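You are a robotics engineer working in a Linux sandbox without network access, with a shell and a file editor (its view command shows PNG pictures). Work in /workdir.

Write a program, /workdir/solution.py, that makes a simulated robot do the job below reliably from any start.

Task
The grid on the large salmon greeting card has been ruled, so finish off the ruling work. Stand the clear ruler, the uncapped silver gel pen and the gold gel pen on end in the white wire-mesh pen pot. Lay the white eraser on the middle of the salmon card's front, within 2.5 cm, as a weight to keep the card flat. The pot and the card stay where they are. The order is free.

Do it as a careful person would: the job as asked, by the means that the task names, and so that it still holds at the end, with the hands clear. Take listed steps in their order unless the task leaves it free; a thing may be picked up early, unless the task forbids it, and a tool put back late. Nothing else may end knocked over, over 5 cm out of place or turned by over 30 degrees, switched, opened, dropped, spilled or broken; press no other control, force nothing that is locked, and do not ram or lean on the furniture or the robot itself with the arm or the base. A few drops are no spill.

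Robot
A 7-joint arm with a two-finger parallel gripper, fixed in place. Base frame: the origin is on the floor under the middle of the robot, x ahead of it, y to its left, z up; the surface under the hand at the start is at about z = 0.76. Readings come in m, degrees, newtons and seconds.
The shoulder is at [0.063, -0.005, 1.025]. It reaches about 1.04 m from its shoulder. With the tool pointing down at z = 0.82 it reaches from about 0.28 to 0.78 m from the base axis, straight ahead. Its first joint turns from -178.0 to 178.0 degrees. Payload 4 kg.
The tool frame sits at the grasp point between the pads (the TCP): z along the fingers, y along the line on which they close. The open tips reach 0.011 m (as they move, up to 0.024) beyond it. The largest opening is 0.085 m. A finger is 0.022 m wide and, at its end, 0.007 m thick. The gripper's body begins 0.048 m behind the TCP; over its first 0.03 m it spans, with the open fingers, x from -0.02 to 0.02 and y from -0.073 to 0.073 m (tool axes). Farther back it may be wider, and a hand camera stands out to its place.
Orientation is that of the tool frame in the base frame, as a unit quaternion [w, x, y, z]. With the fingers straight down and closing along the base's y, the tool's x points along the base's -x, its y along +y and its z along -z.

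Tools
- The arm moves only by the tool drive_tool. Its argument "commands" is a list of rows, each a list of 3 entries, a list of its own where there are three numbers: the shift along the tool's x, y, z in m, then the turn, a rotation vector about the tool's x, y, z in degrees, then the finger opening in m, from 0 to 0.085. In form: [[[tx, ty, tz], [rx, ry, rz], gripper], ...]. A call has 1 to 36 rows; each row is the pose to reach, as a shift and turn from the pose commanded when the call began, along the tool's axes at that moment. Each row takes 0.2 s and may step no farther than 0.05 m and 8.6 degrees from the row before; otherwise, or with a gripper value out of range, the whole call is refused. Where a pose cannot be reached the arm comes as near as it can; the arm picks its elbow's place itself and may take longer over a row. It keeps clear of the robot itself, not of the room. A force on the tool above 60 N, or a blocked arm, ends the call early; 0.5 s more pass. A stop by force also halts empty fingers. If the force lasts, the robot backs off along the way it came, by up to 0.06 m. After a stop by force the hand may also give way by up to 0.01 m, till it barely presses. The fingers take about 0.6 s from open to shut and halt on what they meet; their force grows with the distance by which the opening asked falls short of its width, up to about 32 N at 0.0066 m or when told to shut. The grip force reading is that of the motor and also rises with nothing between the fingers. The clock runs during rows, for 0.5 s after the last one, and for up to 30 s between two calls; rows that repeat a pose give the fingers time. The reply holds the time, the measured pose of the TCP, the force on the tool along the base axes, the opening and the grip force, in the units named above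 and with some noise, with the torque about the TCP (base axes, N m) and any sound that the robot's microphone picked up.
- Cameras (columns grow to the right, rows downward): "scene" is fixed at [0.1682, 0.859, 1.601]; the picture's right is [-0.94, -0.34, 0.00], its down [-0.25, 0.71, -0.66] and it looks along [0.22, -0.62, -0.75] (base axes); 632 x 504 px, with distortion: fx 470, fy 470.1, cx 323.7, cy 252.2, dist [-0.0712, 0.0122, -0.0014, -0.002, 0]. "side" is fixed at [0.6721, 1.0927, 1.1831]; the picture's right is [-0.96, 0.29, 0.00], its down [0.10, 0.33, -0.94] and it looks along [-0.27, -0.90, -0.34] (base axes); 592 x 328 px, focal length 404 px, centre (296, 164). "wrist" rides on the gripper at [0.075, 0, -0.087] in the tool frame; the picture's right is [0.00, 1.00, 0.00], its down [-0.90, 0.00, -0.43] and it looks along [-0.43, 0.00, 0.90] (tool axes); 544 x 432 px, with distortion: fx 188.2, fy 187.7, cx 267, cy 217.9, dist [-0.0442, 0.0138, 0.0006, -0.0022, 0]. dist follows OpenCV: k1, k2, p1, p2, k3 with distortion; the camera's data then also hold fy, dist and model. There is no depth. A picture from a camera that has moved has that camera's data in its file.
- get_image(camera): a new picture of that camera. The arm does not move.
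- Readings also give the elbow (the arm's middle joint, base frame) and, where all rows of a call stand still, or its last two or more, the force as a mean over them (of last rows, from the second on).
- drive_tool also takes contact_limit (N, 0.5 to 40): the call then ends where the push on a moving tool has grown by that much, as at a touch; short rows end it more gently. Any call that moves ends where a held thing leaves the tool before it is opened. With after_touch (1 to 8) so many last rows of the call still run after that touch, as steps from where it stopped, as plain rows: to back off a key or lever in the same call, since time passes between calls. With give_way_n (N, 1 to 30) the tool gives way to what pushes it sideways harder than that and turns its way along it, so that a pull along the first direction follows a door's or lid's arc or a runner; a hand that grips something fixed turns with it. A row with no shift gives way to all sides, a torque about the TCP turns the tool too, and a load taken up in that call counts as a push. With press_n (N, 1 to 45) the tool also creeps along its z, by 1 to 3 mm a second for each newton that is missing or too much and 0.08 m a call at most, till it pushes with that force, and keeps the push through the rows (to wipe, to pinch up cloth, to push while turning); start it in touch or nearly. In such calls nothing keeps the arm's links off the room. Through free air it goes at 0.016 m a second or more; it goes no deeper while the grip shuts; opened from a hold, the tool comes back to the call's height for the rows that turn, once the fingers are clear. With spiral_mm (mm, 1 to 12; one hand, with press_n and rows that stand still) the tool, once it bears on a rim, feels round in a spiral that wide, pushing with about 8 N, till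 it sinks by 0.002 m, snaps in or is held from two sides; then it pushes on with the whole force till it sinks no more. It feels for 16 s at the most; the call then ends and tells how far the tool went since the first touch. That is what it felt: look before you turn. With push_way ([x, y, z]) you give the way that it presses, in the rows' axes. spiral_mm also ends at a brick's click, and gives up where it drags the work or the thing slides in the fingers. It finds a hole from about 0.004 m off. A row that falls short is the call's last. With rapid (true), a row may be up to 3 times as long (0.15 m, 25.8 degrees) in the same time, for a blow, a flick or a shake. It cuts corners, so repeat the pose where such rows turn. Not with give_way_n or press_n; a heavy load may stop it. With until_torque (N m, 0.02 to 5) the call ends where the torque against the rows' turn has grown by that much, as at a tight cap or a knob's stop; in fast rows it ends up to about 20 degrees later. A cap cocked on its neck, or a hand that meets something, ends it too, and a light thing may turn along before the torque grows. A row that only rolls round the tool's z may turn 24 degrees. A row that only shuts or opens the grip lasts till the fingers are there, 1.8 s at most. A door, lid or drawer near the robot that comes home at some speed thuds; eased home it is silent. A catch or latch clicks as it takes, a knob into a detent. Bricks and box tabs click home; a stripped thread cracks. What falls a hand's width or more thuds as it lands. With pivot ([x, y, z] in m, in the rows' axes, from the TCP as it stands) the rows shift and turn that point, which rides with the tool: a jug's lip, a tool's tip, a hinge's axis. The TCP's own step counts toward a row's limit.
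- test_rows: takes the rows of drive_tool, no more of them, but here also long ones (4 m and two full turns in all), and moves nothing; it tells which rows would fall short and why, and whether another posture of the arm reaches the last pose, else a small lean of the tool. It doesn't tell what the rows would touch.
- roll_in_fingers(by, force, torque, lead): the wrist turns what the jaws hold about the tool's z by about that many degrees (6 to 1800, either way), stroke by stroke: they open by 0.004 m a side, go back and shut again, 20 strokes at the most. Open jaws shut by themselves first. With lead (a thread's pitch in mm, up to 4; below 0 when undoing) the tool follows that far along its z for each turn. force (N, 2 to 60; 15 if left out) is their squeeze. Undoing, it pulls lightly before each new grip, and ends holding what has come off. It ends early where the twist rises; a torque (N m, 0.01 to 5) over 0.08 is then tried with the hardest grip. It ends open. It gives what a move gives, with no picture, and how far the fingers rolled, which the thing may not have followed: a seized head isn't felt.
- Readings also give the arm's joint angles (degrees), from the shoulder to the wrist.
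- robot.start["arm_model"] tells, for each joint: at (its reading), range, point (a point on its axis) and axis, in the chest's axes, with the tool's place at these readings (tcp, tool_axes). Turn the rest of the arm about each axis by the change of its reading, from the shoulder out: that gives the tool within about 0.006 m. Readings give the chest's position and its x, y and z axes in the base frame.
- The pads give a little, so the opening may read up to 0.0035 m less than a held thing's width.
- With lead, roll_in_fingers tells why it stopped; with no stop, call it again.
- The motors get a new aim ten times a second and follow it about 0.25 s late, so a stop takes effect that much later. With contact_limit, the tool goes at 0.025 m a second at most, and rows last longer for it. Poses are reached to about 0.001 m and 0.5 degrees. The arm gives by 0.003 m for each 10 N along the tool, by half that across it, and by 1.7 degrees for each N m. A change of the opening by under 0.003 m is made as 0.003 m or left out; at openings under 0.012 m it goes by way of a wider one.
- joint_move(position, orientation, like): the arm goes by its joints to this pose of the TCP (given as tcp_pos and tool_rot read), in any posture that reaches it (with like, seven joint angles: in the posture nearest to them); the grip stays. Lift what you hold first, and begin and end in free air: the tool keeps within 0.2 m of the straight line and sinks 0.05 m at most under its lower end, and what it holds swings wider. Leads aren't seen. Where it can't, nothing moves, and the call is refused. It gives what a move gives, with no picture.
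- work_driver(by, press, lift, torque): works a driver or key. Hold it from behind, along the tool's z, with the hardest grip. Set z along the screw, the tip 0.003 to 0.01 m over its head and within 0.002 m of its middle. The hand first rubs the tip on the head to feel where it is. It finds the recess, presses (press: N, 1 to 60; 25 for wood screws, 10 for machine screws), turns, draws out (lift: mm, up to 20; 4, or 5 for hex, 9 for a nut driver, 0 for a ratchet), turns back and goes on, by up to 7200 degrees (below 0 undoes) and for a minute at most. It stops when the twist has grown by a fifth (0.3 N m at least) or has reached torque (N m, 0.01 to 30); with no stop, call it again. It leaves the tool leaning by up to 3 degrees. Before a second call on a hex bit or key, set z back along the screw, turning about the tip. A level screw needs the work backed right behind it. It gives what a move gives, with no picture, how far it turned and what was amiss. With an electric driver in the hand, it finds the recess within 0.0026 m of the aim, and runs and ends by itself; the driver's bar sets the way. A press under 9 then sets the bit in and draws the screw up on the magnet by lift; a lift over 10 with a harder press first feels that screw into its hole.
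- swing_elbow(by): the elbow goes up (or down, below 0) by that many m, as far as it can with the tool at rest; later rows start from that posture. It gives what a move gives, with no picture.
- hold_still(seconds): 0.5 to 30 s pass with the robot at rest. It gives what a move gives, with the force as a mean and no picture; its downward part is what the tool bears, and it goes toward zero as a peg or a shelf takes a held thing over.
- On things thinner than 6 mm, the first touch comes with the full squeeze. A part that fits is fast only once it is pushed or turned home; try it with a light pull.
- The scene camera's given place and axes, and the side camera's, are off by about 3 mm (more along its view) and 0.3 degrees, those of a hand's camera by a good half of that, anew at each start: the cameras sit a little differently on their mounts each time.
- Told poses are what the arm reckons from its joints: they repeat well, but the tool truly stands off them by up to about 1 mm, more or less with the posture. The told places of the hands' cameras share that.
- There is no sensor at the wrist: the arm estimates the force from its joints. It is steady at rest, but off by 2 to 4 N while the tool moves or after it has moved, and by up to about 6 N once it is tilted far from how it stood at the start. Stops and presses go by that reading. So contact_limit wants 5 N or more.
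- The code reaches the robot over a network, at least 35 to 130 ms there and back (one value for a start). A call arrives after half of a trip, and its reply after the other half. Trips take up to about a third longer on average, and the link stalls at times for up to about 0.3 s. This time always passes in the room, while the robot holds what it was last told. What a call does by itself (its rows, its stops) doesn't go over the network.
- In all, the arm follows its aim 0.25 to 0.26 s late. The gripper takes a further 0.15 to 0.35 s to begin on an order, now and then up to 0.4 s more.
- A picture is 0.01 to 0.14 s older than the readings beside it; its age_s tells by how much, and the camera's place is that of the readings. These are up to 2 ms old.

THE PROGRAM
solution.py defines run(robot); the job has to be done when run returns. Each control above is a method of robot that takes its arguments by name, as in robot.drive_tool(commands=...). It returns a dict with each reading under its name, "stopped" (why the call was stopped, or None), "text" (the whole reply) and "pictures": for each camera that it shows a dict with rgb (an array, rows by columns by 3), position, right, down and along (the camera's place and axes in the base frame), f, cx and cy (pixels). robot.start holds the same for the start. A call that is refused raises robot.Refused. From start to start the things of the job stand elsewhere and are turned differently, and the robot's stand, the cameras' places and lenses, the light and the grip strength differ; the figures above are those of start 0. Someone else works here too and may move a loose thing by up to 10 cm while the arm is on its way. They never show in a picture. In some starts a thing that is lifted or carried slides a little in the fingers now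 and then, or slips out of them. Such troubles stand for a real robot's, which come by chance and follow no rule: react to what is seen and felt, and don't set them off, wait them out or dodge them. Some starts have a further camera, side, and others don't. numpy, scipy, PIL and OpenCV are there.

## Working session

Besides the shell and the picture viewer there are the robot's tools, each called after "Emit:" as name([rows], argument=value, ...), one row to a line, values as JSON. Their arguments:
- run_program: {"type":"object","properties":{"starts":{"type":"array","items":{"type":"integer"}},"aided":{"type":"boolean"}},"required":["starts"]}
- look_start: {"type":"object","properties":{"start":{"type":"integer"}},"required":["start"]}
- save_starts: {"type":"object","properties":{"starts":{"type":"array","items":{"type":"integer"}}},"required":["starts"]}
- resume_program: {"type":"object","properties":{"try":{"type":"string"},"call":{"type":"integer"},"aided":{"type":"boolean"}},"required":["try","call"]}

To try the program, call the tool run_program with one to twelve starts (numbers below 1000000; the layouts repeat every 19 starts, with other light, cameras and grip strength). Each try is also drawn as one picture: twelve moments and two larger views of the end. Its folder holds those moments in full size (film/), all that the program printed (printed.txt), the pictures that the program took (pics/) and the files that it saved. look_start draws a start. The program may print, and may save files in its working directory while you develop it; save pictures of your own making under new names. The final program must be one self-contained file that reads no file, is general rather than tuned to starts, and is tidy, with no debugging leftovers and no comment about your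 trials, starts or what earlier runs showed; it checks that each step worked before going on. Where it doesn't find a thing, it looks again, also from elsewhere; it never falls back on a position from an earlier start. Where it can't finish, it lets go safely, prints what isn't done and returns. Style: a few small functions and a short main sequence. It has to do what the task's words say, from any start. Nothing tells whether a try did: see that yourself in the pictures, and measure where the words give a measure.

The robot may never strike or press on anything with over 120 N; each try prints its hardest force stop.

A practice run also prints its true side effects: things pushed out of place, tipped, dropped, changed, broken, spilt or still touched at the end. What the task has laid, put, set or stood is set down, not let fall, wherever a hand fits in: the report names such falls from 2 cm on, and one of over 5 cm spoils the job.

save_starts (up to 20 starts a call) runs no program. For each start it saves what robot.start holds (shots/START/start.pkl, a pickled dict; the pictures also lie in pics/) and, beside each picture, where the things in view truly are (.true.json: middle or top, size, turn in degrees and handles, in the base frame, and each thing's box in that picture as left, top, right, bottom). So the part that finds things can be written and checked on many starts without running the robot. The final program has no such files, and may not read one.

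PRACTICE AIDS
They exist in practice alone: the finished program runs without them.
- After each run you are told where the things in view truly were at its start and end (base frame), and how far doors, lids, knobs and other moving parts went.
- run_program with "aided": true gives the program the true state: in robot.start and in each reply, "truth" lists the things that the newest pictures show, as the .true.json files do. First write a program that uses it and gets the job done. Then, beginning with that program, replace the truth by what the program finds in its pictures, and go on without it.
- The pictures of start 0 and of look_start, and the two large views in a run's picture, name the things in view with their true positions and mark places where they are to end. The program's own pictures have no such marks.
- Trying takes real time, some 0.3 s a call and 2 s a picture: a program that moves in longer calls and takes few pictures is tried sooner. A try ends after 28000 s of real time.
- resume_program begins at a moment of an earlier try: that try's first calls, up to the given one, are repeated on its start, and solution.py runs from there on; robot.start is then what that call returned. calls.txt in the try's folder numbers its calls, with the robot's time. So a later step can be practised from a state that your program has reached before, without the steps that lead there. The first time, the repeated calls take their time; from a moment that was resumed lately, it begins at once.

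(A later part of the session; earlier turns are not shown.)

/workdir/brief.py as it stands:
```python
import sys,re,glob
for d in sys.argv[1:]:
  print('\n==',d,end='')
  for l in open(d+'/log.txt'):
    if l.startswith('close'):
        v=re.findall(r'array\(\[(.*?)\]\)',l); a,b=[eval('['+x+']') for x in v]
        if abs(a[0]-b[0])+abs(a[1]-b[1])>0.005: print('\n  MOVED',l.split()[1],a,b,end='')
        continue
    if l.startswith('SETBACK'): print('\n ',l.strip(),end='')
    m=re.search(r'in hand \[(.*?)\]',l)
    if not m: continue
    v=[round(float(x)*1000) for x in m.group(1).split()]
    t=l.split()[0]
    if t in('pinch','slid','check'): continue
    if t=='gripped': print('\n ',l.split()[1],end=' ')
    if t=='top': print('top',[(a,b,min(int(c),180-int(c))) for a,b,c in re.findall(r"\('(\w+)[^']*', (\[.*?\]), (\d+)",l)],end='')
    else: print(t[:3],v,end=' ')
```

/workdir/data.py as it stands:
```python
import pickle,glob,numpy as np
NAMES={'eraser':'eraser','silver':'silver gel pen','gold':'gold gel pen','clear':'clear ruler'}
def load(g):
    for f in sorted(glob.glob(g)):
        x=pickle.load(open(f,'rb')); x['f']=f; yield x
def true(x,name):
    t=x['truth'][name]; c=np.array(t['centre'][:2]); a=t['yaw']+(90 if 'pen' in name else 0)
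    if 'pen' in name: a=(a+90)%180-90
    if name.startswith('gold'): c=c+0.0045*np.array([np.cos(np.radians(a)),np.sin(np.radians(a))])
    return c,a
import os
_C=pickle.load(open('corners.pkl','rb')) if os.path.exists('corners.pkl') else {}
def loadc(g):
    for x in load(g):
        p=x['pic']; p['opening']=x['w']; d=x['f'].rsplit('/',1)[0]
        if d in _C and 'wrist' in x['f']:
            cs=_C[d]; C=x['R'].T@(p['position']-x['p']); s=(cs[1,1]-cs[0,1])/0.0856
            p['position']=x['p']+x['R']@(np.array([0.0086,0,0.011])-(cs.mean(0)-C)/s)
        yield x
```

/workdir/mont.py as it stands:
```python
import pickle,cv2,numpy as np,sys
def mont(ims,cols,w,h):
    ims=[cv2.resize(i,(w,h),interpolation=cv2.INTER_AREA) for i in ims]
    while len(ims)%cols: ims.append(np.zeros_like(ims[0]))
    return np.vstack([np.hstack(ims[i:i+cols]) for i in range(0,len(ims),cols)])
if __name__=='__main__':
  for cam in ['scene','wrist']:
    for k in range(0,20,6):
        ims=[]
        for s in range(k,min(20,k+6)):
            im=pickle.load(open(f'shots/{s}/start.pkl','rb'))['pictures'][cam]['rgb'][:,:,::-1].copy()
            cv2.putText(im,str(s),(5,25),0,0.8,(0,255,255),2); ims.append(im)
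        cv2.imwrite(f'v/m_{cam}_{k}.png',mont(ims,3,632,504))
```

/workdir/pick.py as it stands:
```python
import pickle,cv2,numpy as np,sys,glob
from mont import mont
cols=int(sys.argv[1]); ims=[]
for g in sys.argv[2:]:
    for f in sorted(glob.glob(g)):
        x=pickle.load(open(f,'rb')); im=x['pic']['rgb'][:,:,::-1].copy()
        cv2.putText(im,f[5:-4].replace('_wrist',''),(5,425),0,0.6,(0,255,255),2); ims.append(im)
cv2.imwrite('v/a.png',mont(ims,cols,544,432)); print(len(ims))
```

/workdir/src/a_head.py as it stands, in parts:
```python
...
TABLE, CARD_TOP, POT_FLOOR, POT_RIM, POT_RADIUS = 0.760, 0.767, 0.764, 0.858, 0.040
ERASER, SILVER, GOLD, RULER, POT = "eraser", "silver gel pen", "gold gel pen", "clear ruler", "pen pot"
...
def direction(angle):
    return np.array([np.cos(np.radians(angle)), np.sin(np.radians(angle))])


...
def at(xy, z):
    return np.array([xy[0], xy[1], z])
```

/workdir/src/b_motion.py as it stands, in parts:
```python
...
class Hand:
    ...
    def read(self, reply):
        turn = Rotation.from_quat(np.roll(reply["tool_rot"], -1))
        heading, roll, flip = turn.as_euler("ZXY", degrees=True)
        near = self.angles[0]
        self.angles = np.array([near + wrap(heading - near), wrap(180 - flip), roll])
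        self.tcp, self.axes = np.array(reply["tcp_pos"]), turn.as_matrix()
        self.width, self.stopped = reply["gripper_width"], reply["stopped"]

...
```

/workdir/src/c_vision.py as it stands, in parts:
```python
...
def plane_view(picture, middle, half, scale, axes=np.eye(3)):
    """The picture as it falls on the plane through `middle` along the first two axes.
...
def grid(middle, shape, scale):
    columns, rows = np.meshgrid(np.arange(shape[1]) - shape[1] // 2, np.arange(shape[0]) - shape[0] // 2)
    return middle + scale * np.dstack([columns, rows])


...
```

```bash
cd /workdir && cat > t6.py <<'E'
import sys,time
exec(open('src/a_head.py').read()+open('src/b_motion.py').read()+open('src/c_vision.py').read())
from data import *
np.set_printoptions(suppress=True,precision=2,linewidth=200)
def ring(picture, middle, reach, scale, z, radius, gap):
    colours, seen = plane_view(picture, at(middle, z), (reach + 0.05, reach + 0.05), scale)
    light = cv2.GaussianBlur(colours.mean(axis=2), (0, 0), 0.001 / scale)
    size = 2 * round(reach / scale) + 1
    centre = np.array(light.shape) // 2
    total = 0
    light[~seen]=np.nan
    for angle in range(0, 360, 8):
        inner, on, outer = (cv2.getRectSubPix(light, (size, size), tuple(centre + r / scale * direction(angle))) for r in (radius - gap, radius, radius + gap))
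        total = total + np.nan_to_num(np.tanh((on - inner) / 0.05) + np.tanh((on - outer) / 0.05))
    return total / 90
if __name__=='__main__':
 X=[x for x in loadc(sys.argv[1]) if POT in x['truth']]
 for zs in ([(POT_RIM,0.040,0.004)],[(0.765,0.039,0.004)],[(POT_RIM,0.040,0.004),(0.765,0.039,0.004)],[(POT_RIM,0.040,0.005),(0.765,0.039,0.005)],[(POT_RIM,0.040,0.004),(0.765,0.040,0.004)],[(POT_RIM,0.040,0.004),(0.765,0.038,0.004)]):
  T=[];F=[]
  for x in X:
    p=x['pic']
    c=np.array(x['truth'][POT]['centre'][:2]); mid=p['position'][:2]
    sc=np.mean([ring(p,mid,0.3,0.002,*z) for z in zs],0); pts=grid(mid,sc.shape,0.002).reshape(-1,2); sc=sc.ravel()
    near=np.linalg.norm(pts-c,axis=1)<0.015
    b=np.where(near,-1,sc).argmax(); F.append((round(float(sc[b]),2),x['f'][9:21],pts[b].round(2).tolist(),c.round(2).tolist()))
    if near.any() and plane_view(p,at(c,POT_RIM),(.04,.04),.004)[1].mean()>0.8:
        b=np.where(near,sc,-1).argmax()
        T.append((round(float(sc[b]),2),x['f'][9:21],((pts[b]-c)*1000).round().tolist()))
  print(zs,len(T),len(F)); 
  print('  true',sorted(T)[:4],np.median([t[0] for t in T]))
  E=np.array([t[2] for t in T]); print('  err',E.mean(0),E.std(0),abs(E).max(0))
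  print('  false',sorted(F)[::-1][:3])
E
python t6.py 'runs/01[123]*/*view*'; python t6.py 'runs/013*/*pot_*' | head -12;  python t6.py 'runs/013*/*top_*' | head -12
```

```text
[(0.858, 0.04, 0.004)] 22 56
  true [(0.13, 'start12/p01_', [7.0, -9.0]), (0.15, 'start8/p01_w', [6.0, -12.0]), (0.36, 'start12/p04_', [6.0, 4.0]), (0.38, 'start12/p26_', [1.0, 4.0])] 0.61
  err [0.86 0.82] [2.4  3.87] [ 7. 12.]
  false [(0.34, 'start17/p01_', [0.45, 0.16], [0.47, 0.26]), (0.29, 'start8/p01_w', [0.35, 0.12], [0.32, 0.2]), (0.28, 'start6/p01_w', [0.68, -0.06], [0.34, 0.05])]
[(0.765, 0.039, 0.004)] 22 56
  true [(0.0, 'start12/p01_', [9.0, -11.0]), (0.02, 'start8/p01_w', [-12.0, -8.0]), (0.19, 'start12/p03_', [-4.0, -4.0]), (0.22, 'start11/p10_', [-2.0, 1.0])] 0.46
  err [-2.5  -0.27] [3.63 3.92] [12. 11.]
  false [(0.34, 'start12/p10_', [0.17, 0.22], [0.23, 0.21]), (0.34, 'start10/p01_', [0.27, 0.14], [0.31, 0.09]), (0.33, 'start8/p26_w', [0.2, 0.1], [0.32, 0.2])]
[(0.858, 0.04, 0.004), (0.765, 0.039, 0.004)] 22 56
  true [(0.05, 'start12/p01_', [7.0, -9.0]), (0.07, 'start8/p01_w', [6.0, -12.0]), (0.17, 'start12/p03_', [2.0, 4.0]), (0.24, 'start12/p04_', [-2.0, -2.0])] 0.44
  err [-1.05  0.27] [2.82 3.8 ] [ 7. 12.]
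  false [(0.19, 'start8/p26_w', [0.2, 0.1], [0.32, 0.2]), (0.18, 'start8/p18_w', [0.26, 0.24], [0.32, 0.2]), (0.18, 'start8/p10_w', [0.25, 0.2], [0.32, 0.2])]
[(0.858, 0.04, 0.005), (0.765, 0.039, 0.005)] 22 56
  true [(0.05, 'start12/p01_', [9.0, -9.0]), (0.06, 'start8/p01_w', [6.0, -14.0]), (0.19, 'start12/p03_', [0.0, 4.0]), (0.26, 'start12/p18_', [1.0, 3.0])] 0.45
  err [-1.05  0.27] [3.1  4.19] [ 9. 14.]
  false [(0.22, 'start10/p01_', [0.71, -0.02], [0.31, 0.09]), (0.21, 'start8/p26_w', [0.65, 0.56], [0.32, 0.2]), (0.21, 'start12/p10_', [0.15, 0.22], [0.23, 0.21])]
[(0.858, 0.04, 0.004), (0.765, 0.04, 0.004)] 22 56
  true [(0.05, 'start12/p01_', [7.0, -9.0]), (0.06, 'start8/p01_w', [6.0, -12.0]), (0.15, 'start12/p03_', [2.0, 4.0]), (0.22, 'start12/p18_', [-1.0, 1.0])] 0.45499999999999996
  err [-0.86  0.18] [2.75 3.76] [ 7. 12.]
  false [(0.19, 'start17/p30_', [0.21, 0.21], [0.46, 0.26]), (0.19, 'start10/p01_', [0.29, 0.15], [0.31, 0.09]), (0.18, 'start8/p26_w', [0.2, 0.1], [0.32, 0.2])]
[(0.858, 0.04, 0.004), (0.765, 0.038, 0.004)] 22 56
  true [(0.05, 'start12/p01_', [7.0, -9.0]), (0.06, 'start8/p01_w', [6.0, -12.0]), (0.18, 'start12/p03_', [2.0, 4.0]), (0.22, 'start12/p18_', [1.0, 3.0])] 0.35
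  err [-0.23  0.27] [2.64 3.8 ] [ 7. 12.]
  false [(0.19, 'start12/p10_', [0.15, 0.22], [0.23, 0.21]), (0.18, 'start8/p26_w', [0.27, 0.15], [0.32, 0.2]), (0.18, 'start8/p18_w', [0.26, 0.24], [0.32, 0.2])]
[(0.858, 0.04, 0.004)] 13 21
  true [(0.4, 'start10/p24_', [-1.0, 1.0]), (0.44, 'start10/p16_', [-1.0, 1.0]), (0.45, 'start8/p14_w', [-1.0, 3.0]), (0.48, 'start12/p22_', [1.0, 3.0])] 0.53
  err [0.08 1.54] [1.54 1.08] [3. 3.]
  false [(0.25, 'start6/p34_w', [0.29, 0.11], [0.34, 0.05]), (0.24, 'start6/p22_w', [0.24, -0.04], [0.34, 0.05]), (0.24, 'start6/p14_w', [0.24, -0.04], [0.34, 0.05])]
[(0.765, 0.039, 0.004)] 13 21
  true [(0.18, 'start10/p24_', [-3.0, 1.0]), (0.25, 'start10/p16_', [-1.0, -1.0]), (0.36, 'start12/p22_', [-3.0, -3.0]), (0.38, 'start6/p22_w', [-1.0, -1.0])] 0.47
  err [-2.08 -1.08] [1.07 1.33] [4. 3.]
  false [(0.51, 'start12/p22_', [-0.03, 0.18], [0.23, 0.21]), (0.34, 'start12/p14_', [-0.03, 0.18], [0.23, 0.21]), (0.32, 'start12/p34_', [0.21, 0.15], [0.23, 0.21])]
[(0.858, 0.04, 0.004), (0.765, 0.039, 0.004)] 13 21
  true [(0.21, 'start12/p22_', [-1.0, -1.0]), (0.22, 'start10/p24_', [-1.0, 1.0]), (0.24, 'start10/p16_', [-1.0, 1.0]), (0.24, 'start12/p14_', [-1.0, -3.0])] 0.38
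  err [-1.15 -0.15] [0.66 1.17] [2. 3.]
  false [(0.26, 'start12/p22_', [-0.03, 0.18], [0.23, 0.21]), (0.19, 'start8/p22_w', [0.25, 0.24], [0.32, 0.2]), (0.19, 'start10/p36_', [0.29, 0.07], [0.31, 0.09])]
[(0.858, 0.04, 0.004)] 21 21
  true [(0.43, 'start12/p37_', [-1.0, 1.0]), (0.52, 'start10/p39_', [0.0, 1.0]), (0.53, 'start5/p37_w', [-0.0, 2.0]), (0.57, 'start12/p25_', [1.0, 1.0])] 0.72
  err [-0.57  0.95] [1.   1.05] [2. 3.]
  false [(0.28, 'start12/p25_', [-0.01, 0.23], [0.23, 0.21]), (0.27, 'start6/p37_w', [0.22, 0.26], [0.34, 0.05]), (0.27, 'start12/p37_', [0.13, 0.32], [0.23, 0.21])]
[(0.765, 0.039, 0.004)] 21 21
  true [(0.22, 'start12/p37_', [-3.0, 1.0]), (0.24, 'start12/p25_', [-3.0, -9.0]), (0.24, 'start8/p37_w', [-8.0, -9.0]), (0.25, 'start12/p17_', [11.0, 6.0])] 0.33
  err [-1.43 -0.57] [3.36 4.14] [11. 10.]
  false [(0.48, 'start12/p25_', [-0.04, 0.17], [0.23, 0.21]), (0.47, 'start12/p17_', [-0.04, 0.17], [0.23, 0.21]), (0.41, 'start12/p37_', [-0.05, 0.17], [0.23, 0.21])]
[(0.858, 0.04, 0.004), (0.765, 0.039, 0.004)] 21 21
  true [(0.32, 'start12/p37_', [-1.0, 1.0]), (0.37, 'start12/p25_', [-1.0, 1.0]), (0.39, 'start12/p17_', [-1.0, 2.0]), (0.44, 'start8/p37_w', [-2.0, 1.0])] 0.53
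  err [-1.05  0.95] [0.9  0.95] [2. 2.]
  false [(0.28, 'start12/p25_', [-0.04, 0.17], [0.23, 0.21]), (0.25, 'start12/p17_', [-0.04, 0.17], [0.23, 0.21]), (0.2, 'start8/p37_w', [0.13, -0.08], [0.32, 0.2])]
```

```bash
cd /workdir && python pick.py 4 'runs/013_start6/p2[0-3]*.pkl' 'runs/013_start6/p1[2-5]*.pkl' 'runs/013_start11/p3[2-5]*.pkl'; python brief.py runs/013_start6 runs/013_start11 runs/012_start9
```

```text
12

== runs/013_start6
  eraser gri [-2, -1, 22] car [-4, -2, 24] dow [-4, -2, 24] 
  silver gri [54, -1, 34] lif [55, -1, 34] pot [56, 1, 34] upr [55, 0, 34] sea [56, 0, 34] top [('silver', '[0.342, 0.059, 0.822]', 35), ('pen', '[0.344, 0.051, 0.809]', 0)]
  gold gri [58, 1, 33] lif [52, 2, 54] pot [51, 2, 55] upr [51, 2, 53] sea [51, 1, 53] top [('silver', '[0.342, 0.061, 0.822]', 35), ('gold', '[0.351, 0.058, 0.826]', 33), ('pen', '[0.344, 0.051, 0.809]', 0)]
  clear gri [67, -1, 34] lif [67, 0, 34] pot [69, 1, 35] upr [68, 0, 33] sea [68, 0, 35] top [('silver', '[0.341, 0.065, 0.823]', 33), ('gold', '[0.348, 0.057, 0.825]', 34), ('clear', '[0.362, 0.022, 0.866]', 76), ('pen', '[0.344, 0.051, 0.809]', 0)]
== runs/013_start11
  eraser gri [-2, 0, 21] car [-2, 0, 20] dow [-2, 0, 21] 
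  silver gri [54, 0, 34] lif [55, 1, 33] pot [54, 1, 34] upr [54, 1, 33] sea [55, 0, 33] top [('silver', '[0.4, 0.083, 0.822]', 35), ('pen', '[0.404, 0.076, 0.809]', 0)]
  gold gri [56, 1, 33] lif [57, 1, 32] pot [57, 1, 33] upr [57, 1, 32] sea [56, 0, 33] top [('silver', '[0.398, 0.086, 0.822]', 35), ('gold', '[0.408, 0.076, 0.825]', 34), ('pen', '[0.401, 0.077, 0.809]', 0)]
  clear gri [67, 0, 36] lif [68, 0, 36] pot [63, 1, 47] upr [62, 0, 48] sea [62, 1, 47] top [('silver', '[0.396, 0.085, 0.822]', 35), ('gold', '[0.407, 0.076, 0.825]', 34), ('clear', '[0.49, -0.051, 0.761]', 0), ('pen', '[0.4, 0.079, 0.809]', 0)]
== runs/012_start9
  eraser gri [-1, -1, 22] lif [-1, -1, 22] car [-2, -1, 22] ove [-2, 1, 22] dow [-1, 0, 22] lef [-18, 0, 58] 
  gold gri [50, 1, 47] lif [51, 0, 46] pot [51, 0, 46] upr [51, 0, 46] rim [50, 0, 47] sea [49, 0, 47] lea [52, 18, 49] ope [52, 18, 49] bac [64, 0, 85] top [('gold', '[0.434, 0.327, 0.826]', 33), ('pen', '[0.444, 0.323, 0.809]', 0)]
  silver gri [49, 0, 48] lif [49, 1, 48] pot [50, -1, 47] upr [50, 0, 48] rim [49, -1, 48] sea [50, -1, 47] lea [53, 16, 50] ope [53, 17, 50] bac [62, -10, 89] top [('gold', '[0.428, 0.312, 0.825]', 34), ('silver', '[0.42, 0.323, 0.823]', 33), ('pen', '[0.433, 0.318, 0.809]', 0)]
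  MOVED clear [0.293, 0.421] [0.358, 0.41]
  MOVED clear [0.358, 0.41] [0.383, 0.405]ast [63, 0, 46] 
  clear gri [62, 0, 49] 
  SETBACK the move was stopped: stopped in row 2: the held thing left the tool; the commanded pose is now the measured oneast [68, 1, 34] 
  clear gri [68, 0, 34] rai [62, 0, 49] lif [67, 0, 34] pot [66, -1, 39] upr [65, 0, 39] rim [65, 0, 40] sea [65, 0, 40] lea [71, 0, 30] ope [71, 0, 30] bac [188, -1, 304] top [('gold', '[0.428, 0.312, 0.825]', 34), ('silver', '[0.42, 0.323, 0.823]', 33), ('clear', '[0.594, 0.244, 0.761]', 0), ('pen', '[0.433, 0.318, 0.809]', 0)]
```

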